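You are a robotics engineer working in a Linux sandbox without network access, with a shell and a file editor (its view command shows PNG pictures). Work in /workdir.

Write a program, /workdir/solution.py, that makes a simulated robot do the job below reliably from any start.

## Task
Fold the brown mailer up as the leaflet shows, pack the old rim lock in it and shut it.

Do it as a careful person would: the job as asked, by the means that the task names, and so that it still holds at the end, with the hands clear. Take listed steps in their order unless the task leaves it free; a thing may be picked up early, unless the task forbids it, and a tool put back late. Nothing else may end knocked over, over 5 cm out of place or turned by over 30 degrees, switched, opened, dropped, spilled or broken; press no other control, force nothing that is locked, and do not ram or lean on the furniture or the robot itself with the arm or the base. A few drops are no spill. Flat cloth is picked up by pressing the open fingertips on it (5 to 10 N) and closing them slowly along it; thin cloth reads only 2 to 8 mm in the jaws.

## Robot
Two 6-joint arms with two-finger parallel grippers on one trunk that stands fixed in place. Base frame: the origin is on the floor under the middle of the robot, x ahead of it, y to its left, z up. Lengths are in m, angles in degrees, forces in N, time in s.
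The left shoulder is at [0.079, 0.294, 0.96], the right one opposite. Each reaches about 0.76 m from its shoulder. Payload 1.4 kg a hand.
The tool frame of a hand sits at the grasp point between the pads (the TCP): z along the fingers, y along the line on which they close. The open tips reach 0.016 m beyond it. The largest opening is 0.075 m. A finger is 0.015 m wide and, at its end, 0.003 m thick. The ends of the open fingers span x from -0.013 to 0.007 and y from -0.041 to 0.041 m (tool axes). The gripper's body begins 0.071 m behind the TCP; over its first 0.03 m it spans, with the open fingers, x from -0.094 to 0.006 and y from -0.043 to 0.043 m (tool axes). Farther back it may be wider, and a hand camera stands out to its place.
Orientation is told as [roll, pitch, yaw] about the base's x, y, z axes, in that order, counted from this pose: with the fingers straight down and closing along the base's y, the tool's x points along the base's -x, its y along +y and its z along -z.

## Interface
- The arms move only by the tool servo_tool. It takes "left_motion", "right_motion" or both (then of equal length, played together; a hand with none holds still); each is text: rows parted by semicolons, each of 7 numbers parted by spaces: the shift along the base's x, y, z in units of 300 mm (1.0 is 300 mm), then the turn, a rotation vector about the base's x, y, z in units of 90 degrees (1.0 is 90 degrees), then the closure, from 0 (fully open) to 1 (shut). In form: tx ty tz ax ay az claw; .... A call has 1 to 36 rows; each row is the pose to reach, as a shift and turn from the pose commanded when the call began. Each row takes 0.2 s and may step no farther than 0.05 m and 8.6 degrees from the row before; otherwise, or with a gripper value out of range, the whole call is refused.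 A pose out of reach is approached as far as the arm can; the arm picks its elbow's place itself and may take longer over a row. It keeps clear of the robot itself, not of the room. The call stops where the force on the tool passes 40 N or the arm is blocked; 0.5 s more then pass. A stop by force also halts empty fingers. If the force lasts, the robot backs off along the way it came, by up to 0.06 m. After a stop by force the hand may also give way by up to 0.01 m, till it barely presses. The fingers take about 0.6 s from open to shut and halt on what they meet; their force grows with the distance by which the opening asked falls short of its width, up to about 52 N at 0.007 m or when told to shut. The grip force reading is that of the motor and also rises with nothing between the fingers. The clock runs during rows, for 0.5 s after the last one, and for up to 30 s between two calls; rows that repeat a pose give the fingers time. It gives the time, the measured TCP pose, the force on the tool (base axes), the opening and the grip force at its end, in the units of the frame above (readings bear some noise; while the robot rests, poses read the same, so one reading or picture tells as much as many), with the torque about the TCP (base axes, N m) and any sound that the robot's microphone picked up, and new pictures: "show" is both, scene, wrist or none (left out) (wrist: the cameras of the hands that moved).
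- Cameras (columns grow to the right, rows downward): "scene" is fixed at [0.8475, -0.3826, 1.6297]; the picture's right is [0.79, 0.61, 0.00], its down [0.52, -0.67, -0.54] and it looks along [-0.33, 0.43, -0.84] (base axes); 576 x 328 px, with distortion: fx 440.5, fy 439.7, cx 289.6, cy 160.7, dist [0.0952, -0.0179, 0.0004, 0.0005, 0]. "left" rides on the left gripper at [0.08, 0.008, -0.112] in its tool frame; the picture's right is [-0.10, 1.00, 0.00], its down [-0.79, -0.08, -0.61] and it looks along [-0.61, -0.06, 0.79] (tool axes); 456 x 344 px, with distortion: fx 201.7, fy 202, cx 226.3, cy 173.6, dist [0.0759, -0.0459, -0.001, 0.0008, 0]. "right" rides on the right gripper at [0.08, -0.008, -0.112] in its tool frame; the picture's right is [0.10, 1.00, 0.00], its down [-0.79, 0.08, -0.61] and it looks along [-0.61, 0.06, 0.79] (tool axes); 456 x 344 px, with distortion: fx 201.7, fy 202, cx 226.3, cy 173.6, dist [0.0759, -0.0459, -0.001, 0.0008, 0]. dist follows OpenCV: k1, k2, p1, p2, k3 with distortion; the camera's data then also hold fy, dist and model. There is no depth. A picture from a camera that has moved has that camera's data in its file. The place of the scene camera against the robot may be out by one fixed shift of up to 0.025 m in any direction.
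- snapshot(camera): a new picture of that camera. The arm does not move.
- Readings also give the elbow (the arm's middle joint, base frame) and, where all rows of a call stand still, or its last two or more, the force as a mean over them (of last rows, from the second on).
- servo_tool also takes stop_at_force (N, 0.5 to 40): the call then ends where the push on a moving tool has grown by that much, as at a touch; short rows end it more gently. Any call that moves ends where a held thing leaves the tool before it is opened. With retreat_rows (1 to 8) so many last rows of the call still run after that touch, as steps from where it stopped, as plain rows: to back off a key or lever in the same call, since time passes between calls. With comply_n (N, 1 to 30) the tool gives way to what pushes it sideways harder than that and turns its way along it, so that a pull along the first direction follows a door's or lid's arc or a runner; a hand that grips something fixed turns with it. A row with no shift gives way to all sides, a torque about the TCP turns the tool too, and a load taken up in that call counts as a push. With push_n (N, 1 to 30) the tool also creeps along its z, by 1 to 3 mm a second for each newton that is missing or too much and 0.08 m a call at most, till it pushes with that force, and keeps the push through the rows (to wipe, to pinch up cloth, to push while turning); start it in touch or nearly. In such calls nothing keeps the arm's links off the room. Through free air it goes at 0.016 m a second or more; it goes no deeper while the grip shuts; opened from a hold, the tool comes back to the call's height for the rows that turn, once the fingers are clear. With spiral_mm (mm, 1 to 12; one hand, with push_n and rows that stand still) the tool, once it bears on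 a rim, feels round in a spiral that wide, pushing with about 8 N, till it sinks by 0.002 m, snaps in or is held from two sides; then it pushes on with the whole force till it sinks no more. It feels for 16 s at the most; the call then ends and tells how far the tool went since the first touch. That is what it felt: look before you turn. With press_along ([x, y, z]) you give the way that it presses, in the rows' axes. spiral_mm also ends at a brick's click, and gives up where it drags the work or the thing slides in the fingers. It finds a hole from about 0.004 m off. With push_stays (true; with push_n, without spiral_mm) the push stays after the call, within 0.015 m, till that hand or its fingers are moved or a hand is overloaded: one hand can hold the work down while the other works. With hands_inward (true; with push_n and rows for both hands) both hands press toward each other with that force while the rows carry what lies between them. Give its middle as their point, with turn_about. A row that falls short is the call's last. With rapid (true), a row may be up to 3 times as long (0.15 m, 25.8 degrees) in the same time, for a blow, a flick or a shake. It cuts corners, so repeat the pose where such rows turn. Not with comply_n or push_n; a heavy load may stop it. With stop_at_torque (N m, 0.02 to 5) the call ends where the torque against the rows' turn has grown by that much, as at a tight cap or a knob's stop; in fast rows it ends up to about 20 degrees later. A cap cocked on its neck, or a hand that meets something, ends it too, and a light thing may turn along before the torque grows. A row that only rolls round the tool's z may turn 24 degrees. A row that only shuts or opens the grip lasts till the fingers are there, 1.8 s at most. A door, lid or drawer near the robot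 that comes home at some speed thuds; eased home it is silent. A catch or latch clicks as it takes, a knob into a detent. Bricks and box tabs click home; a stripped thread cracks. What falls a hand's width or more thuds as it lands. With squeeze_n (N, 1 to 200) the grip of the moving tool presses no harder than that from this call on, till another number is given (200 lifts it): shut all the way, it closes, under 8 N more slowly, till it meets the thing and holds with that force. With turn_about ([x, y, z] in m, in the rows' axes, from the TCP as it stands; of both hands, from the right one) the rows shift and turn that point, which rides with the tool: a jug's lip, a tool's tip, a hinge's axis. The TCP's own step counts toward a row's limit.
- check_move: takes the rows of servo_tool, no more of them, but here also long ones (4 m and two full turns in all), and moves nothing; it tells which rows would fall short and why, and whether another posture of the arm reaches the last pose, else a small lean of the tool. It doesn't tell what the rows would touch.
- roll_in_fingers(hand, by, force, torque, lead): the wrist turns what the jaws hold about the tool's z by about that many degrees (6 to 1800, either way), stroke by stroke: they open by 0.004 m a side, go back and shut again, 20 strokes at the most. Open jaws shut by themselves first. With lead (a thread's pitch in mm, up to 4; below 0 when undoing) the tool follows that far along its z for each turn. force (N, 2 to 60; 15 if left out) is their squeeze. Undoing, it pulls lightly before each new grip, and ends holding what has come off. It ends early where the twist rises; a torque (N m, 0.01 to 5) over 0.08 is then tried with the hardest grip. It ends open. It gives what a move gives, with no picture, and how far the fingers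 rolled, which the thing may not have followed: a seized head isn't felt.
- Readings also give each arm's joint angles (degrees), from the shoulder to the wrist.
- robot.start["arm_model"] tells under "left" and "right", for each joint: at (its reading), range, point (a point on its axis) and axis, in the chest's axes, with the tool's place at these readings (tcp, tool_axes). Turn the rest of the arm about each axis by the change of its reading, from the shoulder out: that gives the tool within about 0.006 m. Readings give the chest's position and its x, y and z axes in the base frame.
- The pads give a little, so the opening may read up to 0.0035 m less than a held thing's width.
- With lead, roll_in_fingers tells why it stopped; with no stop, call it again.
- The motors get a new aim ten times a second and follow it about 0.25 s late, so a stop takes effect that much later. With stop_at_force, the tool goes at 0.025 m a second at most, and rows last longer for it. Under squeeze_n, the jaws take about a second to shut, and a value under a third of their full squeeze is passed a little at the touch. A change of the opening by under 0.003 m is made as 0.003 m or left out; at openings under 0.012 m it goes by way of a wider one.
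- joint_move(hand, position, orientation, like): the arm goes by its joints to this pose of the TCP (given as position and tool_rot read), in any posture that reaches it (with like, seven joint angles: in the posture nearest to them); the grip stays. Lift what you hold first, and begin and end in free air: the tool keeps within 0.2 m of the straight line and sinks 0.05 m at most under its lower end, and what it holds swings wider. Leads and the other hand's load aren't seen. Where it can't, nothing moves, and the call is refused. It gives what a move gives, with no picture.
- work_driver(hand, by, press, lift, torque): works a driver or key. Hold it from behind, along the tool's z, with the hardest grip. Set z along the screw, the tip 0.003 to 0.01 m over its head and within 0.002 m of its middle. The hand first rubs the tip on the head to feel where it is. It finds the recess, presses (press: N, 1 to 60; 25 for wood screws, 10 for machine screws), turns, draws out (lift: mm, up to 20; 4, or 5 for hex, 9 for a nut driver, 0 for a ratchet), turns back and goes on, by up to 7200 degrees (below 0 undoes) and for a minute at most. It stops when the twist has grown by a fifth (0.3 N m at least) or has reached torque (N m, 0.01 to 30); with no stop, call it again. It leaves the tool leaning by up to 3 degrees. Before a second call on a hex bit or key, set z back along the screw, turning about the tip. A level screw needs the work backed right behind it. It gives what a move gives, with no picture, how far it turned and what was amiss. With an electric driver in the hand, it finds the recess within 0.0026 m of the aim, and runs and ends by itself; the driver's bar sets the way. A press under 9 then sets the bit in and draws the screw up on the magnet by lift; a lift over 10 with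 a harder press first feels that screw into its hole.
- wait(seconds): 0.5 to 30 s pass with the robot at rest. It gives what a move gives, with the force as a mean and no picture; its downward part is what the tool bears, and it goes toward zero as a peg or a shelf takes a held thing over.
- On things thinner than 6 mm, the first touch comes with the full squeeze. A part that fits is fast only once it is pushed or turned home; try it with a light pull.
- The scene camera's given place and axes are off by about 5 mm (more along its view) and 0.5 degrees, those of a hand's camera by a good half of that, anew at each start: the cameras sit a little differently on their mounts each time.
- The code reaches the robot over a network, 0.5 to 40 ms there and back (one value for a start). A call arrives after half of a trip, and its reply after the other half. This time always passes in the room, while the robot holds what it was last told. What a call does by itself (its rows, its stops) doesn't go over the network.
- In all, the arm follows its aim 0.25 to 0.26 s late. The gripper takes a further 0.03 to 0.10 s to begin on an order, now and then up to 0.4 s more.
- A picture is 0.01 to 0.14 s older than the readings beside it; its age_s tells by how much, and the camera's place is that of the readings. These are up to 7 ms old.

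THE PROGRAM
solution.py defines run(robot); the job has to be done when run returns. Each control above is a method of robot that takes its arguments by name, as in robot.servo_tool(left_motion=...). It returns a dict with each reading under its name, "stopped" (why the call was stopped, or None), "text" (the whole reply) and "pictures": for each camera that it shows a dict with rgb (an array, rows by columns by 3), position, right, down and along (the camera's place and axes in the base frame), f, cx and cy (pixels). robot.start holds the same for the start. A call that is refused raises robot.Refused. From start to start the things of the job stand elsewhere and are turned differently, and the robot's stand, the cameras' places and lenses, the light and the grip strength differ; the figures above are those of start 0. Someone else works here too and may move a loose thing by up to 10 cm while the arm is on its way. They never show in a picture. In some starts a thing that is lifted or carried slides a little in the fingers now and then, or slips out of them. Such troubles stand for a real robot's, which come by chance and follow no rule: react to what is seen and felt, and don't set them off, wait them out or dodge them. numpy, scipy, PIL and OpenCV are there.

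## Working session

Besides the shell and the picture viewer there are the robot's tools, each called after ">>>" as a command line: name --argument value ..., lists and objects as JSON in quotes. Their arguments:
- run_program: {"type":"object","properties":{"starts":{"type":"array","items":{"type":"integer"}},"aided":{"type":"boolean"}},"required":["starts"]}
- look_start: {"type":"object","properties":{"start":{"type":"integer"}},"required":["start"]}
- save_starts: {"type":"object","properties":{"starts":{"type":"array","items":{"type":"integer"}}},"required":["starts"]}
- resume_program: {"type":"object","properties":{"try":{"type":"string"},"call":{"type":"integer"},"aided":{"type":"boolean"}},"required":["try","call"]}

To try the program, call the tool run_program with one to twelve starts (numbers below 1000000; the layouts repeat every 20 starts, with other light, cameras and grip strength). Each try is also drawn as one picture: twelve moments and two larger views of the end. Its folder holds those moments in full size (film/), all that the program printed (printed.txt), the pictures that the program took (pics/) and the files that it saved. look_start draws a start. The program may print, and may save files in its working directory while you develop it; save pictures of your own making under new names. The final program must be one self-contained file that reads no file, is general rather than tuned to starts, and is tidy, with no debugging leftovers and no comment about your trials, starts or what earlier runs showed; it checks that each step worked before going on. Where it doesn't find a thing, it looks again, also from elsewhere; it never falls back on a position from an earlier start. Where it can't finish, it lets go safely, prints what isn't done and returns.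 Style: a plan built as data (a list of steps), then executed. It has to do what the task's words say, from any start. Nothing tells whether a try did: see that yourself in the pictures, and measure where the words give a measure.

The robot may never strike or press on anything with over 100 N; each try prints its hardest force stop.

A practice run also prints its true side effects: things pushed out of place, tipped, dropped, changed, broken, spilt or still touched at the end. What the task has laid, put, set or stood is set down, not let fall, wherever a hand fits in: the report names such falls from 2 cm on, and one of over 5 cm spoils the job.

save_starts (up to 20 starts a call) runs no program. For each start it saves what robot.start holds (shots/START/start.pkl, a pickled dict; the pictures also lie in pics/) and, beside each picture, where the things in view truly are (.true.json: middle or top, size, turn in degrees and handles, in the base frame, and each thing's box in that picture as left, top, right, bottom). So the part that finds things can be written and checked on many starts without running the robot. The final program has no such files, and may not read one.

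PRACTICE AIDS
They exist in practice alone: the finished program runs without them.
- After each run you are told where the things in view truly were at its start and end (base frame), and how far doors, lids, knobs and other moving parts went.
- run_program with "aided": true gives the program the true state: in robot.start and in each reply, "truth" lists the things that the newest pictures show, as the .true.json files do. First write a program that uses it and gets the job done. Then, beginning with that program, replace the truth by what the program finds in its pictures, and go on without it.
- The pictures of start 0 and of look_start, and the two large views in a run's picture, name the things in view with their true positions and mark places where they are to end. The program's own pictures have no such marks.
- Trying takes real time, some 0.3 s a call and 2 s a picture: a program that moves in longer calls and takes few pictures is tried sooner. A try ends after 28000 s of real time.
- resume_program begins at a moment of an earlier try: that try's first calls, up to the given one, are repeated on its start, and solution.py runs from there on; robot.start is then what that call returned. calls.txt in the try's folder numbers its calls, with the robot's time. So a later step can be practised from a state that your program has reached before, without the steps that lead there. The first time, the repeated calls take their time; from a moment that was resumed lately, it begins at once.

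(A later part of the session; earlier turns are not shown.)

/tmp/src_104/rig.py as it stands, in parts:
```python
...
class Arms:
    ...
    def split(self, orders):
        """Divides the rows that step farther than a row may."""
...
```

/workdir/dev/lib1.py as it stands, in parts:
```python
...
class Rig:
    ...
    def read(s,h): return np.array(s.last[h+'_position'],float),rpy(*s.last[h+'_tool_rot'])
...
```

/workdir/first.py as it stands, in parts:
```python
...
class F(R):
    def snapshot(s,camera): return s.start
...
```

```bash
cd /workdir && cat src/rig.py; for r in 102_start237 097_start117 105_start316; do echo $r; awk '/MARK.*stage 1/{p=1} /MARK.*stage 2/{p=0} p' runs/$r/trace.txt | grep -B22 "stroke miss" | cut -c1-150 | awk 'NR<4||NR>8'; done
```

```text
SHORT = r'(left|right) hand out of reach.*?\(row (\d+):.*?short by ([\d.]+) m'


class Trouble(Exception):
    """Something did not go as planned."""


class Arms:
    """Moves the hands along waypoints, making up for the arms' errors, friction and softness."""

    def __init__(self, robot):
        self.robot, self.last, self.clicks, self.adrift, self.shortfall = robot, robot.start, 0, set(), 0.0
        self.errors = dict.fromkeys(SIDE, USUAL)
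        self.heading = {arm: np.zeros(6) for arm in SIDE}
        self.command = {arm: self.reading(arm) for arm in SIDE}
        self.aim = {arm: self.where(arm, Way((0, 0, 0), DOWN, gap=OPEN)) for arm in SIDE}

    def reading(self, arm):
        axes = Rotation.from_euler('xyz', self.last[arm + '_tool_rot'], degrees=True).as_matrix() @ DOWN
        return np.array(self.last[arm + '_position'], float), axes

    def pose(self, arm):
        q = inverse(arm, *self.reading(arm))[0]
        return true_pose(arm, self.errors[arm], q + sag(arm, q))

    def where(self, arm, like=None):
        like = like or self.aim[arm]
        return like.slack().holding(*self.pose(arm))

    def width(self, arm):
        return 1000 * self.last[arm + '_width']

    def go(self, paths, step=30.0, swing=7.0, dwell=0, lead=LEAD, laden=False, **options):
        """Both hands run through their waypoints together, at most `step` mm and `swing` degrees a row."""
        paths = {arm: [self.aim[arm]] + ([ways] if isinstance(ways, Way) else list(ways))
                 for arm, ways in paths.items()}
        rows = {arm: [] for arm in paths}
        for legs in zip(*map(itertools.pairwise, paths.values())):
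            count = max(math.ceil(max(1000 * np.linalg.norm(b.tcp - a.tcp) / step,
                                      np.linalg.norm(turn_of(b.axes @ a.axes.T)) / swing, 0.2)
                                  + np.linalg.norm(b.push - a.push) / 4 - 0.1) for a, b in legs)
            for arm, (a, b) in zip(paths, legs):
                rows[arm] += [a.toward(b, (i + 1) / count) for i in range(count)]
        orders = self.split({arm: self.orders(arm, ways + ways[-1:] * dwell, lead) for arm, ways in rows.items()})
        self.aim.update({arm: ways[-1] for arm, ways in rows.items()})
        self.shortfall = 0.0
        while any(orders.values()):
            done = self.send({arm: some[:36] for arm, some in orders.items()}, laden, options)
            orders = self.split({arm: some[done:] for arm, some in orders.items()})

    def track(self, paths, within=3.0, **options):
        """Like `go`, but the first hand insists and stays where its waypoints say. Tells its last miss in mm."""
        arm, first, extra, miss = next(iter(paths)), 0, np.zeros(3), np.zeros(3)
        for k, way in enumerate(paths[arm]):
            if way.insist or k + 1 == len(paths[arm]):
                some = {each: ways[first:k + 1] for each, ways in paths.items()}
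                extra, first = extra * 0.6 * (first == k and way.insist > 0), k + 1
                some[arm][-1] = way.but(push=way.push + extra)
                self.go(some, **options)
                for _ in range(max(4, round(0.6 * way.insist)) if way.insist else 0):
                    miss = way.at - self.where(arm).at
                    if np.linalg.norm(miss) > within:
                        extra = extra + 0.7 * np.linalg.solve(give(arm, way) + np.eye(3), miss)
                        extra *= min(1, way.insist / np.linalg.norm(extra))
                        lead = min(options.get('lead', LEAD), LEAD + 0.005 - np.linalg.norm(miss) / 1000)
                        self.go({arm: way.but(push=way.push + extra)}, **{**options, 'lead': max(lead, 0.06)})
                if way.stay:
                    self.go({arm: self.aim[arm]}, dwell=round(5 * way.stay))
                    miss = way.at - self.where(arm).at
        return np.linalg.norm(miss)

    def grip(self, arm, gap, force=200):
        """Moves only the fingers, till they come to rest. Tells their opening."""
        self.aim[arm] = self.aim[arm].but(gap=gap)
        for _ in range(4):
            before = self.width(arm)
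            self.send({arm: [(*self.command[arm], 1 - gap / OPEN)]}, False, {'squeeze_n': force})
            if abs(self.width(arm) - before) < 0.7 or abs(self.width(arm) - gap) < 3.5:
                break
        return self.width(arm)

    def relax(self, arm):
        """Takes the place where the hand is as its aim."""
        self.aim[arm] = self.where(arm)
        if arm in self.adrift:
            self.command[arm] = self.reading(arm)
            self.settle(arm)

    def settle(self, arm):
        """Tells the arm its pose outright, if a call was cut short or the hand is not where it should be."""
        if arm in self.adrift or math.dist(self.where(arm).at, self.aim[arm].at) > 15:
            tcp, axes = self.command[arm]
            rot = Rotation.from_matrix(axes @ DOWN).as_euler('xyz', degrees=True)
            like = np.insert(inverse(arm, tcp, axes)[0], 2, 0)
            with contextlib.suppress(self.robot.Refused):
                self.last = self.robot.joint_move(hand=arm, position=list(tcp), orientation=list(rot), like=list(like))
                self.adrift.discard(arm)

    def orders(self, arm, ways, lead):
        """The poses to command, at most `lead` beyond the hand: it counts as blocked if it trails them by much more."""
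        before, orders = self.aim[arm].joints(arm), []
        for way in ways:
            q = way.joints(arm)
            self.heading[arm] = np.clip(self.heading[arm] + (q - before) / 0.2, -1, 1)
            before = q
            bend = deflection(arm, q, way.point, way.push)
            bend *= lead / max(math.dist(forward(arm, q + bend)[0], way.tcp), lead)
            q = motors(arm, self.errors[arm], way.tcp, way.axes)[0] - sag(arm, q) + STICTION * self.heading[arm] + bend
            orders.append((*forward(arm, q)[:2], float(np.clip(1 - way.gap / OPEN, 0, 1))))
        return orders

    def split(self, orders):
        """Divides the rows that step farther than a row may."""
        done = {arm: [(*self.command[arm], None)] for arm in orders}
        for row in zip(*orders.values()):
            legs = [(done[arm][-1], order) for arm, order in zip(orders, row)]
            count = 1 + int(max(max(np.linalg.norm(b[0] - a[0]) / 0.049, np.linalg.norm(turn_of(b[1] @ a[1].T)) / 8.4)
                                for a, b in legs))
            for arm, (a, b) in zip(orders, legs):
                done[arm] += [(a[0] + (b[0] - a[0]) * t, turn(turn_of(b[1] @ a[1].T) * t) @ a[1], b[2])
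                              for t in np.arange(1, count + 1) / count]
        return {arm: some[1:] for arm, some in done.items()}

    def send(self, orders, laden, options):
        """Plays the rows, and tells how many of them are done with."""
        motions = {}
        for arm, some in orders.items():
            tcp, axes = self.command[arm]
            rows = [(*(p - tcp) / 0.3, *turn_of(m @ axes.T) / 90, claw) for p, m, claw in some]
            motions[arm + '_motion'] = ';'.join(' '.join('%.6f' % x for x in row) for row in rows)
        self.last = self.robot.servo_tool(**motions, **options)
        stop, text = self.last['stopped'], self.last['text']
        self.clicks += 'heard: click' in text
        short = {arm: (int(row), float(by)) for arm, row, by in re.findall(SHORT, text)}
        done = min([row for row, _ in short.values()] + [36])
        for arm, some in orders.items():
            tcp, axes, _ = some[:done][-1]
            if arm in short:
                tcp = tcp + short[arm][1] * unit(self.reading(arm)[0] - tcp)
            self.command[arm] = tcp, axes
        self.command.update({arm: self.reading(arm) for arm in SIDE if stop})
        self.adrift |= set(SIDE if stop else short)
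        self.shortfall += sum(by for _, by in short.values())
        if self.shortfall > 0.025:
            raise Trouble('a pose was out of reach')
        if stop and (laden or 'left the tool' not in stop):
            raise Trouble(stop)
        return max(int(re.search(r'row (\d+)', stop)[1]) - 1, 1) if stop else done
102_start237
  198 t439 box(304 100 -10) |r(117 9 3) e(-4 -3 0) w0 
  199 t440 box(305 101 -10) |r(116 9 3) e(-3 -2 0) w0 
  200 t441 box(305 100 -10) |l(-20 155 6) e(0 0 1) w0 |r(116 9 5) e(0 -1 2) w0 
 > break the back crease: right m15 opt 23/3
  207 t457 box(305 100 -10) |l(25 65 91) e(-3 -1 -2) w0 
   look 210 err(-2 2 0) cov1.00 
  211 t462 box(305 100 -10) |l(27 65 14) e(-1 -1 -1) w0 
  212 t463 box(305 100 -10) |l(26 66 3) e(-2 1 0) w0 
  213 t466 box(305 100 -10) |r(-41 -109 49) e(0 0 -1) w0 
   look 216 err(-1 2 0) cov1.00 
  217 t470 box(305 100 -10) |r(-41 -110 -17) e(0 -1 1) w0 
  218 t473 box(302 115 -14) |r(-45 -82 78) e(-13 -21 -6) w0 |l(26 57 4) e(-3 4 1) w0 fr=6 ba=30 lfe=-13 lo=2 ro=3 tilt=30
  219 t474 box(303 116 -14) |r(-45 -76 87) e(-13 -14 3) w0 fr=11 ba=33 lfe=-3 lo=0 tilt=33
  220 t475 box(303 116 -14) |r(-45 -76 87) e(-13 -14 3) w0 
  221 t476 box(303 116 -14) |r(-45 -76 87) e(-13 -14 3) w0 
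  222 t476 box(303 116 -14) |r(-45 -76 87) e(-13 -14 3) w0 
  223 t480 box(301 108 -13) |r(-31 -118 50) e(-1 0 0) w0 |l(27 64 4) e(-3 4 1) w0 fr=0 ba=9 lfe=-1 tilt=9
   stroke miss 19
097_start117
  47 t120 box(283 87 -32) |r(124 -19 4) e(-2 3 1) w0 
  48 t120 box(283 87 -32) |r(124 -19 4) e(-2 3 1) w0 
  49 t121 box(283 87 -32) |l(0 137 3) e(3 2 0) w0 |r(122 -18 5) e(-1 1 2) w0 
 > break the back crease: right m22 opt 13/3
  56 t134 box(283 86 -32) |l(35 63 92) e(-1 1 -1) w0 
   look 59 err(6 -2 0) cov1.00 
  60 t137 box(283 86 -32) |l(35 62 14) e(-1 0 -1) w0 
  61 t138 box(283 86 -32) |l(34 64 3) e(-2 1 0) w0 
  62 t142 box(283 86 -32) |r(46 -114 49) e(0 -1 -1) w0 
   look 65 err(6 -2 0) cov1.00 
  66 t144 box(283 86 -32) |r(47 -114 -19) e(1 0 -1) w0 
  67 t147 box(286 90 -31) |r(42 -92 52) e(-2 -38 -32) w0 |l(35 58 3) e(-2 1 0) w0 fr=6 ba=22 lfe=-26 lo=2 tilt=22
  68 t148 box(290 94 -30) |r(42 -83 72) e(0 -23 -12) w0 ba=30 lfe=-63 ro=3 tilt=31
  69 t149 box(291 95 -30) |r(42 -80 77) e(0 -19 -7) w0 fr=11 lfe=-68 lo=0
  70 t149 box(291 95 -30) |r(42 -80 77) e(0 -19 -7) w0 
  71 t150 box(291 95 -30) |r(42 -80 77) e(0 -19 -7) w0 
  72 t153 box(287 89 -30) |r(40 -119 50) e(0 0 0) w0 |l(34 61 3) e(-2 4 0) w0 fr=-1 ba=8 tilt=8
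   stroke miss 20
105_start316
  103 t174 box(313 80 -40) |l(7 -15 4) e(-8 5 1) w0 
  104 t174 box(313 76 -40) |l(8 -16 5) e(-4 1 2) w0 
  105 t175 box(313 74 -40) |l(9 -17 4) e(-2 -1 1) w0 
 > break the back crease: right m22 opt 13/3
  112 t186 box(313 74 -40) |l(30 61 92) e(0 -1 -1) w0 
   look 115 err(0 -3 0) cov1.00 
  116 t189 box(313 74 -40) |l(30 59 14) e(-1 -2 -1) w0 
  117 t191 box(313 74 -40) |l(28 59 3) e(-3 -2 0) w0 
  118 t194 box(313 74 -40) |r(39 -114 49) e(0 0 -1) w0 
   look 121 err(-1 -2 0) cov1.00 
  122 t197 box(313 74 -40) |r(38 -113 -18) e(0 1 0) w0 
  123 t200 box(320 81 -40) |r(35 -72 78) e(-4 -14 -6) w0 |l(28 50 3) e(-2 -1 0) w0 fr=12 ba=36 tilt=37
  124 t201 box(320 81 -40) |r(35 -70 79) e(-4 -12 -5) w0 
  125 t201 box(320 82 -40) |r(35 -69 80) e(-3 -10 -4) w0 fr=14
  126 t202 box(320 82 -40) |r(36 -69 80) e(-3 -10 -4) w0 
  127 t203 box(320 82 -40) |r(36 -69 80) e(-3 -10 -3) w0 
  128 t206 box(314 74 -40) |r(39 -114 50) e(1 0 0) w0 |l(28 59 3) e(-2 -1 0) w0 fr=1 ba=12 tilt=13
   stroke miss 11
```

```bash
cd /workdir && cat src/plan.py
```

```text
# ---------------------------------------------------------------- planning

AMPLE, ENOUGH = 25.0, 8.0
STEPS, LEG = (0.025, 0.025, 15.0), 0.06
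NEIGHBOURS = [(1, 0, 0), (-1, 0, 0), (0, 1, 0), (0, -1, 0), (0, 0, 1), (0, 0, -1)]
LENS, SIGHT = np.array([0.08, 0, -0.112]), np.array([-0.34, 0, 0.94])
GAZES = np.array([hand(camera, lean, toward) for camera in range(0, 360, 30) for lean in (0, 15, 30, 45)
                  for toward in range(0, 360 if lean else 1, 30)])


def footprint(*half):
    """Points on the table within an outline, of which one half is given in mm."""
    return spread(both(*half), 50) / 1000 + (0, 0, TABLE)


BASE = footprint((88, -49), (88, 49))
WHOLE = footprint((110, -97), (193, -45), (193, 45), (131, 80), (116, 173), (73, 236))
WALLED = footprint((131, -65), (193, -45), (193, 45), (131, 80))
TRAY = footprint((92, -55), (105, 90))


class Option:
    """One way for a hand to do its part: waypoints in the frame of a thing, and how much less it is liked.

    A hand that holds the mailer `keeps` some creases at these angles."""

    def __init__(self, ways, cost=0.0, **keeps):
        self.ways, self.cost, self.keeps = ways, cost, keeps
        picks = np.unique(np.linspace(0, len(ways) - 1, 9).round().astype(int))
        hardest = [way.but(push=way.push + way.insist * unit(way.push)) for way in ways if way.stay]
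        self.keys = [ways[k] for k in picks] + hardest + ways[1:2] * (1 not in picks)
        self.below = [way for way in ways if way.at[2] < 0]

    def mirror(self, x=1, y=1):
        return Option([way.mirror(x, y) for way in self.ways], self.cost)


class Grasp:
    """The options of each hand that takes part in sliding the mailer, and whether they can turn it.

    The mailer `follows` this share of the hands' way along x, along y and in yaw."""

    def __init__(self, hands, cost, turns=True, follows=(1, 1, 1)):
        self.hands = {arm: tuple(options) for arm, options in hands.items()}
        self.cost, self.turns, self.follows = cost, turns, follows


def smoothed(route):
    """The poses of a route with its corners rounded."""
    route = np.array(route)
    route[:, 2] = np.unwrap(route[:, 2], period=360)
    for _ in range(3):
        route[1:-1] = (route[:-2] + 2 * route[1:-1] + route[2:]) / 4
    return route


def off_line(points, a, b):
    """How far points lie from the line of sight from a to b."""
    along = np.clip(((points - a) * (b - a)).sum(-1, keepdims=True) / ((b - a) ** 2).sum(-1, keepdims=True), 0, 1)
    return np.linalg.norm(points - a - along * (b - a), axis=-1)


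def spare(arm, ways, poses, card):
    """Room in mm between an arm at these waypoints, with what it may hold, and the mailer at each of the poses."""
    at = (limbs(arm, *stack(ways)) - (poses * (1, 1, 0))[:, None, None]) @ spin(2, poses[:, 2])[:, None]
    gaps = cKDTree(card).query(at, distance_upper_bound=0.1)[0] - np.maximum(RADII, 0.055)
    return np.minimum(1000 * gaps.min((1, 2)), AMPLE)


def bettered(best, *columns):
    """Row by row the better of two tables, whose first column is the score."""
    rows = np.column_stack(np.broadcast_arrays(*columns))
    return np.where(rows[:, :1] > best[:, :1], rows, best)


class Planner:
    """Finds where the mailer must lie, and which hand does what, for a step to be within reach."""

    def __init__(self, errors, edge, blocks, dislike):
        self.errors, self.edge, self.blocks, self.dislike = errors, edge, blocks, dislike

    def room(self, arm, ways, poses):
        return room(arm, self.errors[arm], ways, poses, self.blocks)

    def inside(self, points):
        """How far points lie from the table's edge, in mm."""
        return 1000 * (points[..., :2] @ self.edge[:2] - self.edge[2])

    def toll(self, poses, shape):
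        """How much it is disliked that the mailer lies near other things, under the robot or over the table's edge."""
        points, over = placed(shape, poses), -self.inside(placed(BASE, poses)).min(-1)
        gaps = [1000 * block.distance(points).min(-1) for block in self.blocks] + [1000 * points[..., 0].min(-1) - 100]
        toll = np.maximum(15 - np.array(gaps), 0).sum(0) / 2 + np.maximum(over + 5, 0) / 10
        return toll + np.maximum(over - 40, 0) + np.maximum(45 - self.inside(points.mean(1)), 0)

    def grid(self, pose):
        """Poses all over the reachable table, with `pose` among them, and its index."""
        lines = [at + step * np.arange(math.ceil((low - at) / step), math.ceil((high - at) / step))
                 for at, step, low, high in zip(pose, STEPS, np.minimum(pose, (0.22, -0.25, pose[2] - 180)),
                                                np.maximum(pose + 1e-6, (0.6, 0.46, pose[2] + 179)))]
        index = tuple(np.abs(line - at).argmin() for line, at in zip(lines, pose))
        return np.stack(np.meshgrid(*lines, indexing='ij'), -1), index

    def trips(self, pose, shape, grasps, most=180):
        """The poses that the mailer can be slid to, what that costs, and a function that gives a trip's first leg."""
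        grid, start = self.grid(pose)
        poses = grid.reshape(-1, 3)
        tolls = self.toll(poses, shape)
        near = np.flatnonzero((tolls < 10 + tolls.reshape(grid.shape[:3])[start]) & (np.abs(poses[:, 2] - pose[2]) <= most))
        best = functools.cache(lambda arm, options: self.holds(arm, options, poses[near]).max(0))
        margins = np.array([np.min([best(*pair) for pair in grasp.hands.items()], 0) for grasp in grasps])
        toll = np.full((len(grasps), len(poses)), np.inf, np.float32)
        toll[:, near] = np.where(margins > 0, 0.5 + np.maximum(15 - margins, 0) / 5 + tolls[near] / 2, np.inf)
        toll = toll.reshape(-1, *grid.shape[:3])
        change, turning = np.array([(6 + grasp.cost, 0 if grasp.turns else np.inf) for grasp in grasps],
                                   np.float32).T[..., None, None, None]
        change = np.where(np.isfinite(toll), change, np.inf)
        cost, loose = np.full_like(toll, np.inf), np.full(grid.shape[:3], np.inf, np.float32)
        loose[start] = 0
        for _ in range(80):
            wide = np.pad(cost, ((0, 0), (1, 1), (1, 1), (0, 0)), constant_values=np.inf)
            before = np.minimum.reduce([wide[:, 2:, 1:-1], wide[:, :-2, 1:-1], wide[:, 1:-1, 2:], wide[:, 1:-1, :-2],
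                                        np.roll(cost, 1, 3) + turning, np.roll(cost, -1, 3) + turning, loose + change])
            if np.array_equal(cost, before + toll):
                break
            cost = before + toll
            loose = np.minimum(loose, cost.min(0))

        def first_leg(index, goal):
            at = np.unravel_index(index, loose.shape)
            while True:
                k, route = cost[(slice(None), *at)].argmin(), [goal]
                while True:
                    steps = [(at[0] + i, at[1] + j, (at[2] + n) % loose.shape[2]) for i, j, n in NEIGHBOURS
                             if 0 <= at[0] + i < loose.shape[0] and 0 <= at[1] + j < loose.shape[1]
                             and (grasps[k].turns or not n)]
                    step = min(steps, key=lambda entry: cost[k][entry])
                    if loose[at] + change[k][at] <= cost[k][step]:
                        break
                    at = step
                    route.insert(0, grid[at])
                if at == start:
                    return self.along(grasps[k], smoothed([pose, *(route[1:] or route)]))
                goal = grid[at]

        return poses, cost.min(0).ravel(), first_leg

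    def along(self, grasp, route):
        """The options of a grasp that take the mailer farthest along a route, the hands' route, and where it gets to."""
        route[:, 2] = route[:, 2] if grasp.turns else route[0, 2]
        route = np.array([np.interp(np.arange(0, len(route) - 0.9, 0.5), range(len(route)), line) for line in route.T]).T
        led = route[0] + (route - route[0]) / grasp.follows
        tips = [options[0].ways[-1].point for options in grasp.hands.values()]
        slip = 1000 * np.linalg.norm(placed(tips, led) - placed(tips, route), axis=-1).max(-1)
        holds = [[(option, margins) for option, margins in zip(options, self.holds(arm, options, led))]
                 for arm, options in grasp.hands.items()]
        ranked = []
        for options, margins in (zip(*choice) for choice in itertools.product(*holds)):
            least = np.where(slip < 36, np.min(margins, 0), -99)
            if len(options) > 1 and least[0] > -5:
                ends = (stack(option.ways[::3], led) for option in options)
                least = np.minimum(least, arms_apart(*ends).min(-1))
            least = np.minimum.accumulate(np.minimum(least, AMPLE))
            ranked.append((5 * (least > 0).sum() + least.mean() - sum(option.cost for option in options), options, least))
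        _, options, least = max(ranked, key=lambda entry: entry[0])
        last = max((least > -3).sum() - 1, 1)
        return dict(zip(grasp.hands, options)), led[last:0:-2][::-1], route[last]

    def margins(self, arm, options, poses):
        near = np.hypot(poses[:, 0] - 0.06, poses[:, 1] - 0.3 * SIDE[arm]) < 0.8
        margins = np.full((len(options), len(poses)), -99.0)
        if near.any():
            margins[:, near] = [np.minimum(self.room(arm, option.keys + option.below, poses[near]),
                                           self.off_edge(option.below, poses[near])) for option in options]
        return margins

    def off_edge(self, ways, poses):
        """Room in mm between the table's edge and fingers that reach below the table top."""
        if not ways:
            return np.inf
        at = placed(balls(HULL[:2], *stack(ways)).reshape(-1, 3), poses)
        out, up = np.maximum(-self.inside(at), 0), 1000 * np.maximum(at[..., 2] - TABLE, 0)
        return (np.hypot(out, up) - np.tile((15, 20), len(ways))).min(-1)

    def holds(self, arm, options, poses):
        """Like `margins`, but fingers that press down must also be over the table."""
        ends = [option.ways[-1] for option in options]
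        over = self.inside(placed([way.point for way in ends], poses)).T
        return np.minimum(self.margins(arm, options, poses), over - [[20 if way.push[2] else -99] for way in ends])

    def rank(self, work, hold, poses):
        """For each pose the best (score, margin, working arm, its option, the other arm's option if it holds)."""
        best = np.full((len(poses), 5), -999.0)
        clear = np.array([[apart(stack(a.keys), stack(b.ways[-1:])).min() + 5 for b in hold] or [AMPLE] for a in work])
        cost = np.add.outer([a.cost + self.dislike[a] for a in work], [b.cost for b in hold] or [0])
        for side, arm in enumerate(SIDE):
            one = self.margins(arm, work, poses)
            two = self.holds(OTHER[arm], hold, poses) if hold else [AMPLE]
            for i, j in itertools.product(range(len(work)), range(len(two))):
                least = np.minimum(np.minimum(one[i], two[j]), min(clear[i, j], AMPLE))
                some = np.flatnonzero((least - cost[i, j] > best[:, 0]) & (least > -5))
                least = least[some]
                if hold and len(some):
                    ends = stack(work[i].keys[::2], poses[some]), stack(hold[j].ways[-1:], poses[some])
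                    least = np.minimum(least, arms_apart(*ends[::SIDE[arm]]).min(-1) + 5)
                best[some] = bettered(best[some], least - cost[i, j], least, side, i, j)
        return best

    def rank_transfer(self, takes, source, puts, poses, card):
        """Like `rank`, for one hand that takes a thing at `source` and puts it down, held alike, in the mailer."""
        best = np.full((len(poses), 5), -999.0)
        for (side, arm), (j, take) in itertools.product(enumerate(SIDE), enumerate(takes)):
            reach = min(self.room(arm, take.ways, source)[0], AMPLE)
            if reach > -5:
                clear = np.minimum(spare(arm, [way.on(source) for way in take.ways[::2]], poses, card), reach)
                for i in (j, j ^ 1):
                    least = np.minimum(self.room(arm, puts[i].ways, poses), clear)
                    best = bettered(best, least - take.cost, least, side, i, j)
        return best

    def rank_drag(self, options, source, goal, poses, card):
        """Like `rank`, for one hand that drags a thing from `source` to `goal`, clear of the mailer."""
        best, ends = np.full((len(poses), 5), -999.0), np.array([source, source + LEG * unit(goal - source)])
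        reach = np.array([self.margins(arm, options, ends).min(-1) for arm in SIDE])
        for side, i in np.argwhere(reach >= min(reach.max() - 3, AMPLE)):
            ways = [options[i].ways[2].on(pose) for pose in np.linspace(source, goal, 3)]
            least = spare(list(SIDE)[side], ways, poses, card) + min(reach[side, i] + 10, 0) * 99
            best = bettered(best, least - options[i].cost, least, side, i, 0)
        return best

    def aside(self, grasps, source, poses, card):
        """The arm, the grasp and the pose with which a thing is put well away from where it lies and from the mailer."""
        spots, best = poses * (1, 1, 0) + (0, 0, TABLE), (0, None, None, None)
        gaps = [block.distance(spots) for block in self.blocks] + [self.inside(spots) / 1000, poses[:, 0] - 0.2]
        gaps += [cKDTree(card).query(spots)[0], np.linalg.norm((poses - source)[:, :2], axis=1)]
        for arm in SIDE if len(poses) else ():
            reach = np.minimum(self.margins(arm, grasps, poses) - 20, self.margins(arm, grasps, source[None]))
            score = np.where(reach > 0, np.minimum(1000 * np.min(gaps, 0), 200) - 90 + np.minimum(reach, AMPLE), 0)
            k, index = np.unravel_index(score.argmax(), score.shape)
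            best = max(best, (score.max(), arm, grasps[k], poses[index]), key=lambda entry: entry[0])
        return best[1:]

    def clearance(self, arm, q, other, card):
        """Room in mm round an arm with joint angles q, given the other hand's pose and points on the mailer."""
        tcp, axes = forward(arm, q)[:2]
        at, radii = np.concatenate([limbs(arm, tcp, axes), balls(JAWS, tcp, axes)], -2), np.append(RADII, JAWS[:, 3])
        gaps = [block.distance(at) for block in self.blocks]
        gaps += [np.where(self.inside(at) > -60, at[..., 2] - TABLE, 1), card.query(at, distance_upper_bound=0.2)[0] - 0.005]
        return np.minimum.reduce([1000 * (np.min(gaps, 0) - radii).min(-1), 3 * margin(arm, self.errors[arm], tcp, axes) + 6,
                                  arms_apart(*((tcp, axes), other)[::SIDE[arm]]) - 25])

    def route(self, arm, a, b, other, card):
        """Joint angles along a free way from a to b, and the least room on it."""
        card, random, t = cKDTree(card), np.random.default_rng(0), np.linspace(0, 1, 25)[:, None]
        shapes = np.stack([3 * t * (1 - t) ** 2, 3 * t * t * (1 - t)])
        allowance = np.maximum(35 - self.clearance(arm, np.array([a, b]), other, card), 0) * np.hstack([1 - t, t]) ** 6
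        bends, best = np.zeros((1, 2, 1, 6)), (-np.inf,)
        for scatter in (30, 30, 20, 12, 6, 0):
            paths = a + (b - a) * t + (bends * shapes).sum(1)
            least = np.minimum(self.clearance(arm, paths, other, card) + allowance.sum(1), 30).min(-1)
            score = least - np.abs(np.diff(paths, axis=1)).sum((1, 2)) / 40
            k = score.argmax()
            best = max(best, (score[k], least[k], paths[k], bends[k]), key=lambda entry: entry[0])
            if best[1] >= 30 and not best[3].any():
                break
            bends = best[3] + random.normal(0, scatter, (120, 2, 1, 6))
        touch = arms_apart(*(forward(arm, best[2][6:])[:2], other)[::SIDE[arm]]).min()
        return best[2], min(best[1], 3 * touch + 12)

    def perches(self, arm, target, others, card, scene):
        """Joint angles with which the hand's camera sees a point, and how well each keeps out of the way."""
        axes, far = np.repeat(GAZES, 3, 0), np.tile([[0.31], [0.38], [0.45]], (len(GAZES), 1))
        tcp = target - far * (axes @ SIGHT) - axes @ LENS
        some = (margin(arm, self.errors[arm], tcp, axes) > 12) & ((axes @ SIGHT)[:, 2] < -0.55)
        tcp, axes, tall, card = tcp[some], axes[some], card[card[:, 2] > target[2] + 0.04], cKDTree(card)
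        q, lens = inverse(arm, tcp, axes)[0], (tcp + axes @ LENS)[:, None]
        least = np.min([self.clearance(arm, q, other, card) for other in zip(*others)], 0)
        sight = off_line(limbs(OTHER[arm], others[0][0], others[1][0]), lens, target).min(-1, initial=0.15)
        shade = off_line(limbs(arm, tcp, axes), scene, target).min(-1, initial=0.17)
        screen = off_line(tall, lens, target).min(-1, initial=0.05) * (target[2] == TABLE)
        score = 3 * np.minimum(least - 35, 0) + 200 * (sight + shade + 4 * screen) - np.maximum(q[:, 0] - 45, 0) / 2
        return q[least > 5], score[least > 5]
```

```bash
cd /workdir && python - <<'E'
import cv2,numpy as np
d='runs/104_start309/pics/'
rows=[]
for t in (('501_scene','499_left','500_right'),('538_scene','536_left','537_right')):
    rows.append(np.hstack([cv2.copyMakeBorder(im,0,344-im.shape[0],0,0,0) for im in (cv2.imread(d+n+'.png') for n in t)]))
cv2.imwrite('/tmp/m.png',np.vstack(rows))
E
```

```text
(no output)
```

View /tmp/m.png

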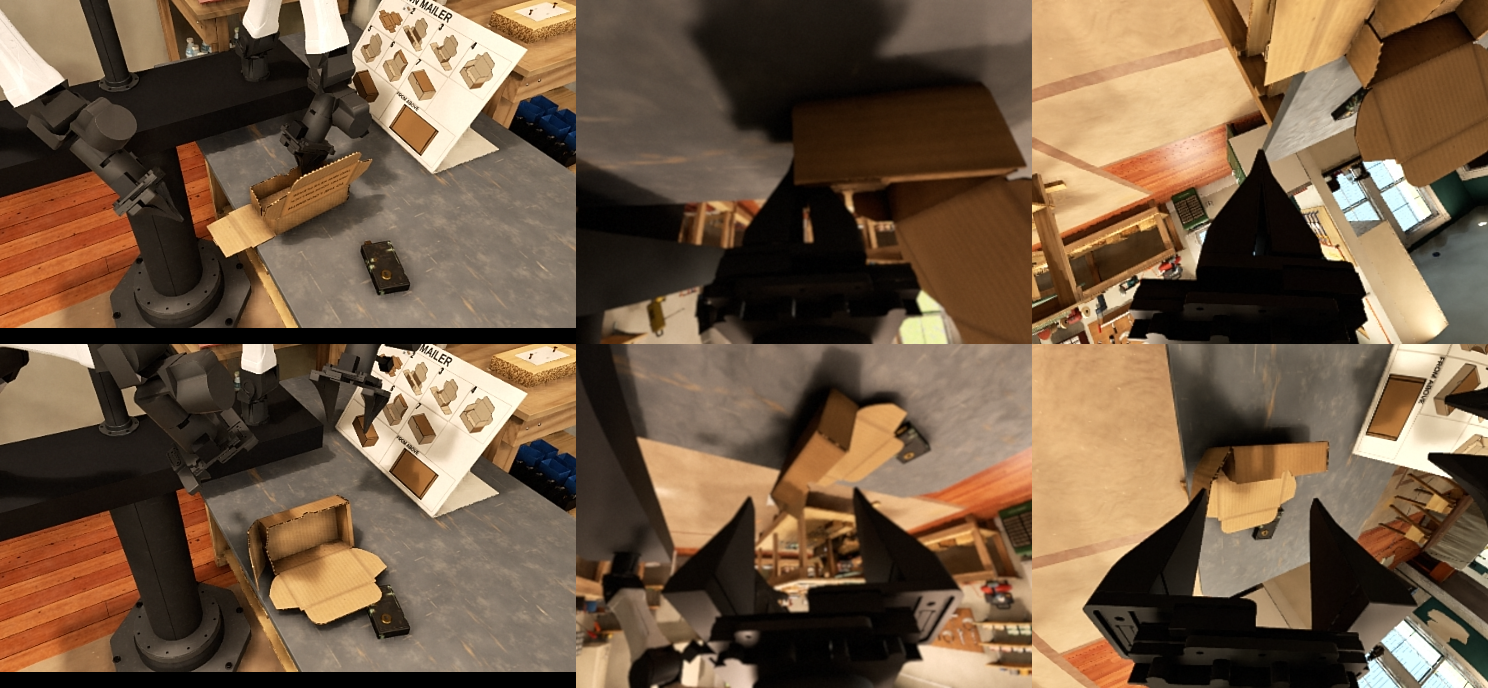

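```bash
cd /workdir && cat > mont.py <<'E'
import sys,cv2,numpy as np,glob
d=glob.glob('runs/'+sys.argv[1]+'*')[0]; cols=int(sys.argv[2]); ims=[]
for n in sys.argv[3:]:
    f=glob.glob('%s/pics/%03d_*.png'%(d,int(n)))
    im=cv2.imread(f[0]) if f else np.zeros((344,456,3),np.uint8)
    if im.shape[1]>456: im=im[:,60:516]
    im=cv2.copyMakeBorder(im,0,344-im.shape[0],0,0,0); cv2.putText(im,n,(5,20),0,.6,(0,255,255),2); ims.append(im)
while len(ims)%cols: ims.append(ims[0]*0)
cv2.imwrite('/tmp/m.png',np.vstack([np.hstack(ims[i:i+cols]) for i in range(0,len(ims),cols)]))
E
python mont.py 104_start309 3 439 443 451 449 450 469 467 468 477 489 493
```

```text
(no output)
```

View /tmp/m.png

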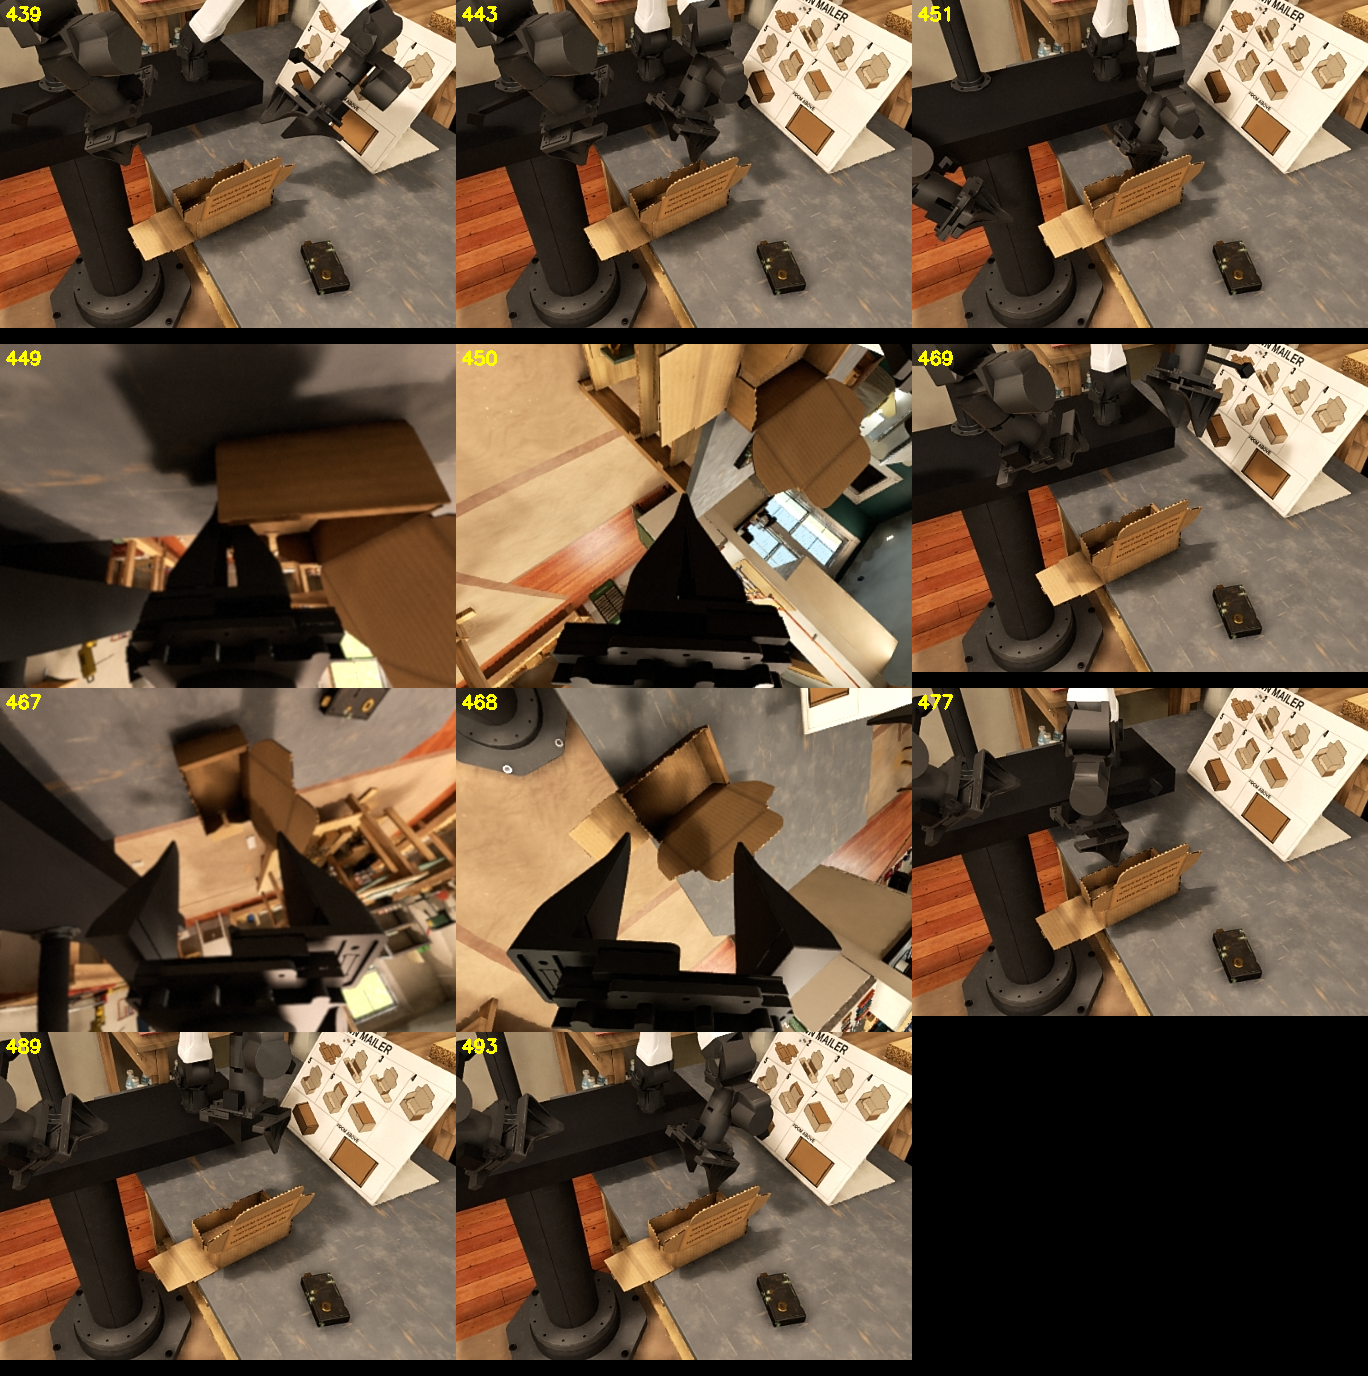

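```bash
cd /workdir && cat > c_.py <<'E'
import glob,re
for d in sorted(glob.glob('runs/09[6-9]*')+glob.glob('runs/10[0-9]*')):
    try: L=open(d+'/trace.txt').read().split('\n')
    except: continue
    for i,l in enumerate(L):
        if l.startswith(' > roll'):
            looks=[j for j in range(i,min(i+40,len(L))) if 'look' in L[j]]
            if len(looks)>1:
                j=looks[1]; print(d[5:].replace('start',''),l[12:].replace(' side wall over',''),'::',re.sub(r' t\d+ box\(.*?\)','',L[j+1]).strip(), '::', re.sub(r'.*w\d+','',L[j+2]).strip())
E
python c_.py | cut -c1-150; sed -n '/^class Way/,/^def stack/p' src/core.py; grep -n "^def blade" -A12 src/core.py;  grep -n "^def hand" -A12 src/core.py
```

```text
096_69 left: left m12 opt 3/16 :: 429 |r(47 -41 40) e(-2 6 3) w3 ro=12 tilt=12 :: 
096_69 right: right m25 opt 2/10 :: 483 |l(-48 -44 23) e(0 -2 -2) w2 tilt=12 :: 
096_71 right: right m25 opt 0/10 :: 397 |l(-55 -63 24) e(-1 5 0) w2 lo=11 tilt=12 :: 
096_71 left: left m25 opt 1/13 :: 457 |r(38 -51 20) e(1 -3 -5) w2 tilt=12 :: 
096_73 left: left m25 opt 0/13 :: 832 |r(43 -56 27) e(1 5 2) w2 ro=11 tilt=12 :: 
096_73 right: right m25 opt 0/10 :: 866 |l(-54 -58 24) e(-1 -2 -1) w2 tilt=13 :: 
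096_83 right: right m25 opt 0/10 :: 501 |l(-46 -52 25) e(-2 1 1) w2 lo=11 tilt=13 :: 
096_83 left: left m17 opt 4/13 :: 536 |r(46 -50 22) e(1 0 -3) w2 tilt=13 :: 
096_84 right: right m18 opt 0/10 :: 522 |l(-45 -45 27) e(-1 4 2) w2 lo=10 tilt=12 :: 
096_84 left: left m12 opt 4/13 :: 557 |r(47 -44 20) e(3 -2 -4) w2 tilt=13 :: 
096_85 right: right m25 opt 1/10 :: 399 |l(-43 -43 27) e(0 4 2) w2 lo=10 tilt=12 :: 
096_85 left: left m25 opt 3/13 :: 434 |r(52 -52 22) e(4 -1 -3) w2 tilt=13 :: 
097_110 left: left m18 opt 3/13 :: 463 |r(47 -57 25) e(3 3 1) w2 ro=10 tilt=12 :: 
097_110 right: right m24 opt 1/10 :: 518 |l(-50 -60 22) e(-3 -1 -2) w2 tilt=13 :: 
097_114 left: left m25 opt 0/13 :: 554 |r(53 -56 25) e(0 3 0) w2 ro=12 tilt=12 :: 
097_114 right: right m20 opt 4/10 :: 588 |l(-40 -52 23) e(-2 -2 -2) w2 tilt=12 :: 
097_115 right: right m25 opt 0/10 :: 324 |l(-48 -49 22) e(-4 3 -2) w2 lo=11 tilt=12 :: 
097_115 left: left m17 opt 4/13 :: 362 |r(45 -49 20) e(3 0 -5) w2 tilt=12 :: fr=91
097_117 left: left m10 opt 1/5 :: 347 |r(33 -45 29) e(2 1 0) w2 ro=10 tilt=12 :: 
097_117 right: right m21 opt 3/10 :: 405 |l(-43 -47 22) e(0 -2 -2) w2 tilt=12 :: ro=-1
097_28 left: left m11 opt 4/13 :: 441 |r(45 -47 22) e(2 0 -3) w2 tilt=12 :: 
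097_28 right: right m15 opt 2/1 :: 499 |l(-30 -50 27) e(-2 -2 -2) w2 tilt=13 :: 
097_60 left: left m10 opt 4/5 :: 410 |r(27 -43 28) e(0 1 0) w2 ro=10 tilt=12 :: 
097_60 right: right m19 opt 0/10 :: 464 |l(-46 -46 22) e(-1 -4 -3) w2 tilt=12 :: 
097_72 right: right m25 opt 0/10 :: 473 |l(-51 -69 26) e(1 2 1) w2 lo=12 tilt=13 :: 
097_72 left: left m15 opt 3/13 :: 527 |r(48 -50 22) e(3 -2 -2) w2 tilt=12 :: 
097_81 right: right m16 opt 5/10 :: 422 |l(-50 -55 24) e(-2 0 -1) w2 lo=10 tilt=12 :: 
097_81 left: left m10 opt 3/13 :: 458 |r(48 -51 18) e(2 0 -7) w2 tilt=12 :: lo=3
098_114 left: left m24 opt 0/13 :: 549 |r(46 -48 24) e(0 3 -1) w2 ro=10 tilt=12 :: 
098_114 right: right m25 opt 1/10 :: 583 |l(-48 -49 21) e(-2 -3 -3) w2 tilt=11 :: 
098_202 right: right m19 opt 0/10 :: 417 |l(-45 -51 24) e(-3 0 -1) w2 lo=10 tilt=13 :: 
098_202 left: left m11 opt 4/5 :: 457 |r(29 -48 22) e(3 -1 -7) w2 tilt=10 :: 
098_206 right: right m25 opt 4/10 :: 393 |l(-46 -51 25) e(-2 0 0) w2 lo=10 tilt=12 :: 
098_206 left: left m23 opt 4/8 :: 428 |r(32 -50 38) e(2 -2 -3) w3 tilt=11 :: 
098_72 right: right m25 opt 1/10 :: 594 |l(-47 -49 24) e(0 2 0) w2 lo=11 tilt=13 :: 
098_72 left: left m23 opt 4/13 :: 628 |r(47 -49 23) e(2 -1 -2) w2 tilt=13 :: 
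102_220 left: left m21 opt 0/13 :: 438 |r(47 -48 25) e(2 1 1) w2 ro=10 tilt=13 :: 
102_220 right: right m10 opt 4/1 :: 472 |l(-27 -49 27) e(-2 -1 -2) w2 tilt=13 :: 
102_221 right: right m15 opt 3/10 :: 385 |l(-46 -51 23) e(-2 0 -2) w2 lo=12 tilt=13 :: 
102_221 left: left m14 opt 3/8 :: 442 |r(31 -48 39) e(1 1 -3) w3 tilt=11 :: 
102_227 right: right m23 opt 1/10 :: 421 |l(-45 -51 25) e(-1 1 1) w2 lo=11 tilt=13 :: 
102_227 left: left m14 opt 5/5 :: 476 |r(31 -48 26) e(3 -1 -3) w2 tilt=12 :: lo=3
102_228 right: right m21 opt 2/10 :: 408 |l(-45 -51 24) e(-2 2 -1) w2 lo=10 tilt=13 :: 
102_228 left: left m21 opt 4/8 :: 447 |r(31 -47 37) e(3 1 -5) w3 tilt=12 :: 
102_230 left: left m15 opt 3/13 :: 395 |r(46 -47 23) e(4 1 -2) w2 ro=9 rt=2 tilt=12 :: 
102_230 right: right m15 opt 1/10 :: 450 |l(-47 -48 22) e(-2 -2 -2) w2 tilt=12 :: 
102_231 right: right m25 opt 0/10 :: 413 |l(-45 -49 25) e(-2 3 0) w2 lo=10 tilt=13 :: 
102_231 left: left m25 opt 1/13 :: 448 |r(53 -48 22) e(2 -1 -2) w2 tilt=12 :: 
102_233 left: left m25 opt 1/13 :: 427 |r(48 -49 25) e(-1 4 0) w2 ro=11 tilt=12 :: 
102_233 right: right m13 opt 0/10 :: 462 |l(-49 -50 22) e(-2 -5 -3) w2 tilt=12 :: 
102_237 left: left m19 opt 1/13 :: 521 |r(44 -48 24) e(-1 2 0) w2 ro=11 tilt=12 :: 
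102_237 right: right m13 opt 0/10 :: 575 |l(-48 -49 22) e(0 -2 -3) w2 tilt=12 :: 
103_243 left: left m25 opt 4/13 :: > roll the right side wall over: right m25 opt 4/10 :: 
103_243 right: right m25 opt 4/10 :: 627 |l(-46 -50 26) e(-1 3 1) w2 lo=10 tilt=13 :: 
103_243 left: left m25 opt 4/13 :: 661 |r(49 -49 21) e(2 -2 -4) w2 tilt=13 :: 
103_255 right: right m25 opt 2/10 :: > roll the right side wall over: right m25 opt 5/10 :: 
103_255 right: right m25 opt 5/10 :: 421 |l(-45 -49 24) e(-2 2 -1) w2 lo=11 tilt=12 :: 
103_255 left: left m9 opt 3/13 :: 456 |r(49 -47 21) e(0 -1 -3) w2 tilt=13 :: 
103_259 right: right m25 opt 1/10 :: > roll the right side wall over: right m25 opt 4/10 :: 
103_259 right: right m25 opt 4/10 :: 407 |l(-45 -50 24) e(-2 2 0) w2 lo=11 tilt=13 :: 
103_259 left: left m20 opt 0/8 :: 441 |r(27 -50 40) e(2 -1 -2) w2 tilt=12 :: 
105_309 left: left m22 opt 4/13 :: 391 |r(55 -48 29) e(-4 4 5) w2 fr=86 ro=2 tilt=16 :: lo=3
105_309 right: right m16 opt 0/10 :: 425 |l(-47 -49 23) e(-1 -4 -1) w2 tilt=13 :: 
105_316 right: right m25 opt 1/10 :: 451 |l(-44 -50 25) e(-2 3 1) w2 lo=11 tilt=13 :: 
105_316 left: left m12 opt 0/5 :: 485 |r(28 -50 27) e(1 -1 -2) w2 tilt=13 :: 
class Way:
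    """A waypoint in mm: where the fingertips are, the tool's axes, the push, and the opening.

    `finger` is -1 or 1 to place one fingertip at the point, 0 to place the middle between them.
    The hand may push up to `insist` newtons harder to get there, and then `stay` so many seconds."""

    def __init__(self, at, axes, push=(0, 0, 0), gap=0.0, finger=0.0, insist=0.0, stay=0.0):
        self.at, self.axes, self.push = np.array(at, float), axes, np.array(push, float)
        self.gap, self.finger, self.insist, self.stay = gap, finger, insist, stay

    def but(self, **changes):
        return Way(**{**self.__dict__, **changes})

    def by(self, *shift):
        return self.but(at=self.at + shift)

    def slack(self):
        return self.but(push=(0, 0, 0), insist=0, stay=0)

    def on(self, pose):
        """From the frame of a thing at pose (x, y, yaw) to the frame of the table."""
        m = spin(2, pose[2])
        return self.but(at=m @ self.at + [1000 * pose[0], 1000 * pose[1], 0], axes=m @ self.axes, push=m @ self.push)

    def mirror(self, x=1, y=1):
        m = np.diag([x, y, 1.0])
        return self.but(at=m @ self.at, axes=m @ self.axes @ np.diag([1.0, x * y, 1]), push=m @ self.push,
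                        finger=self.finger * x * y)

    def about(self, centre, vector):
        m = turn(vector)
        return self.but(at=m @ (self.at - centre) + centre, axes=m @ self.axes)

    def toward(self, other, t):
        def mix(name):
            return getattr(self, name) * (1 - t) + getattr(other, name) * t
        axes = turn(turn_of(other.axes @ self.axes.T) * t) @ self.axes
        return Way(mix('at'), axes, mix('push'), mix('gap'), mix('finger'))

    def holding(self, tcp, axes):
        """The same waypoint with the tool at this pose."""
        point = tcp + axes @ (TIP + [0, self.finger * self.gap / 2000, 0])
        return self.but(at=(point - [0, 0, TABLE]) * 1000, axes=axes)

    def joints(self, arm):
        return inverse(arm, self.tcp, self.axes)[0]

    @property
    def point(self):
        return self.at / 1000 + [0, 0, TABLE]

    @property
    def tcp(self):
        return self.point - self.axes @ (TIP + [0, self.finger * self.gap / 2000, 0])


class Block:
    """A box on the table that the hands and the mailer keep away from. Its front may rise at a slope."""

    def __init__(self, pose, length, width, height, slope=90):
        self.pose, self.half, self.slope = np.array(pose, float), np.array([length / 2, width / 2, height]), cs(slope)

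    def distance(self, points):
        local = (points - [*self.pose[:2], TABLE]) @ spin(2, self.pose[2])
        beyond, (c, s) = np.abs(local) - self.half, self.slope
        beyond[..., 1] = np.maximum(beyond[..., 1], local[..., 2] * c - (local[..., 1] + self.half[1]) * s)
        return np.linalg.norm(np.maximum(beyond, 0), axis=-1) + np.minimum(beyond.max(-1), 0)


def placed(points, poses):
    """Points (n, 3) in metres, seen from each of the poses (x, y, yaw)."""
    poses = np.atleast_2d(poses)
    return np.asarray(points) @ np.swapaxes(spin(2, poses[:, 2]), -1, -2) + (poses * [1, 1, 0])[:, None]


def room(arm, errors, ways, poses, blocks=()):
    """The least margin along the ways, for each pose (x, y, yaw) of the frame they are given in."""
    poses = np.atleast_2d(poses)
    tcp, axes = stack(ways, poses)
    least = margin(arm, errors, tcp, axes, [way.gap for way in ways], placed([way.point for way in ways], poses),
                   placed([way.push for way in ways], poses * [0, 0, 1])).min(-1)
    some = least > -20
    at = limbs(arm, tcp[some], axes[some])[..., :14, :]
    for block in blocks:
        least[some] = np.minimum(least[some], 1000 * (block.distance(at) - RADII[:14]).min((-1, -2)))
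    return least


def stack(ways, poses=None):
67:def blade(toward, lean, flip, sway=0.0):
68-    """Tool axes with the flat of the fingers facing azimuth `toward` and leaning to point that way.
69-
70-    The camera is to the left (flip 1) or right (-1); `sway` leans the hand toward its camera's side."""
71-    c, s = cs(toward)
72-    return turn(np.array([s, -c, 0]) * lean) @ hand(toward + 90 * flip, sway, toward - 90 * flip)
73-
74-
75-# ---------------------------------------------------------------- the arms
76-
77-# Links in m, joint ranges in degrees, joint stiffness in N m a radian.
78-UPPER, FORE, WRIST, BEND = 0.2639, 0.2523, 0.074, 13.77
79-WRIST_AT = np.array([-0.0442, 0, -0.1662])
61:def hand(camera, lean=0.0, toward=0.0):
62-    """Tool axes: the camera faces azimuth `camera`, then the fingers lean to point `toward`."""
63-    c, s = cs(toward)
64-    return turn(np.array([s, -c, 0]) * lean) @ spin(2, camera - 180) @ DOWN
65-
66-
67-def blade(toward, lean, flip, sway=0.0):
68-    """Tool axes with the flat of the fingers facing azimuth `toward` and leaning to point that way.
69-
70-    The camera is to the left (flip 1) or right (-1); `sway` leans the hand toward its camera's side."""
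71-    c, s = cs(toward)
72-    return turn(np.array([s, -c, 0]) * lean) @ hand(toward + 90 * flip, sway, toward - 90 * flip)
73-
```

```bash
cd /workdir && cat > probe.py <<'E'
def run(robot):
    r=robot.start
    print(r['text'][:900])
    r=robot.snapshot(camera='scene')
    for t in r.get('truth',[]):
        if 'mailer' in t['name']: print(t['name'],t.get('centre'),t.get('yaw'),t.get('tilt'),t.get('now'),file=open('probe.txt','a'))
    robot.snapshot(camera='left'); robot.snapshot(camera='right')
E
cp probe.py solution.py
```

```text
(no output)
```

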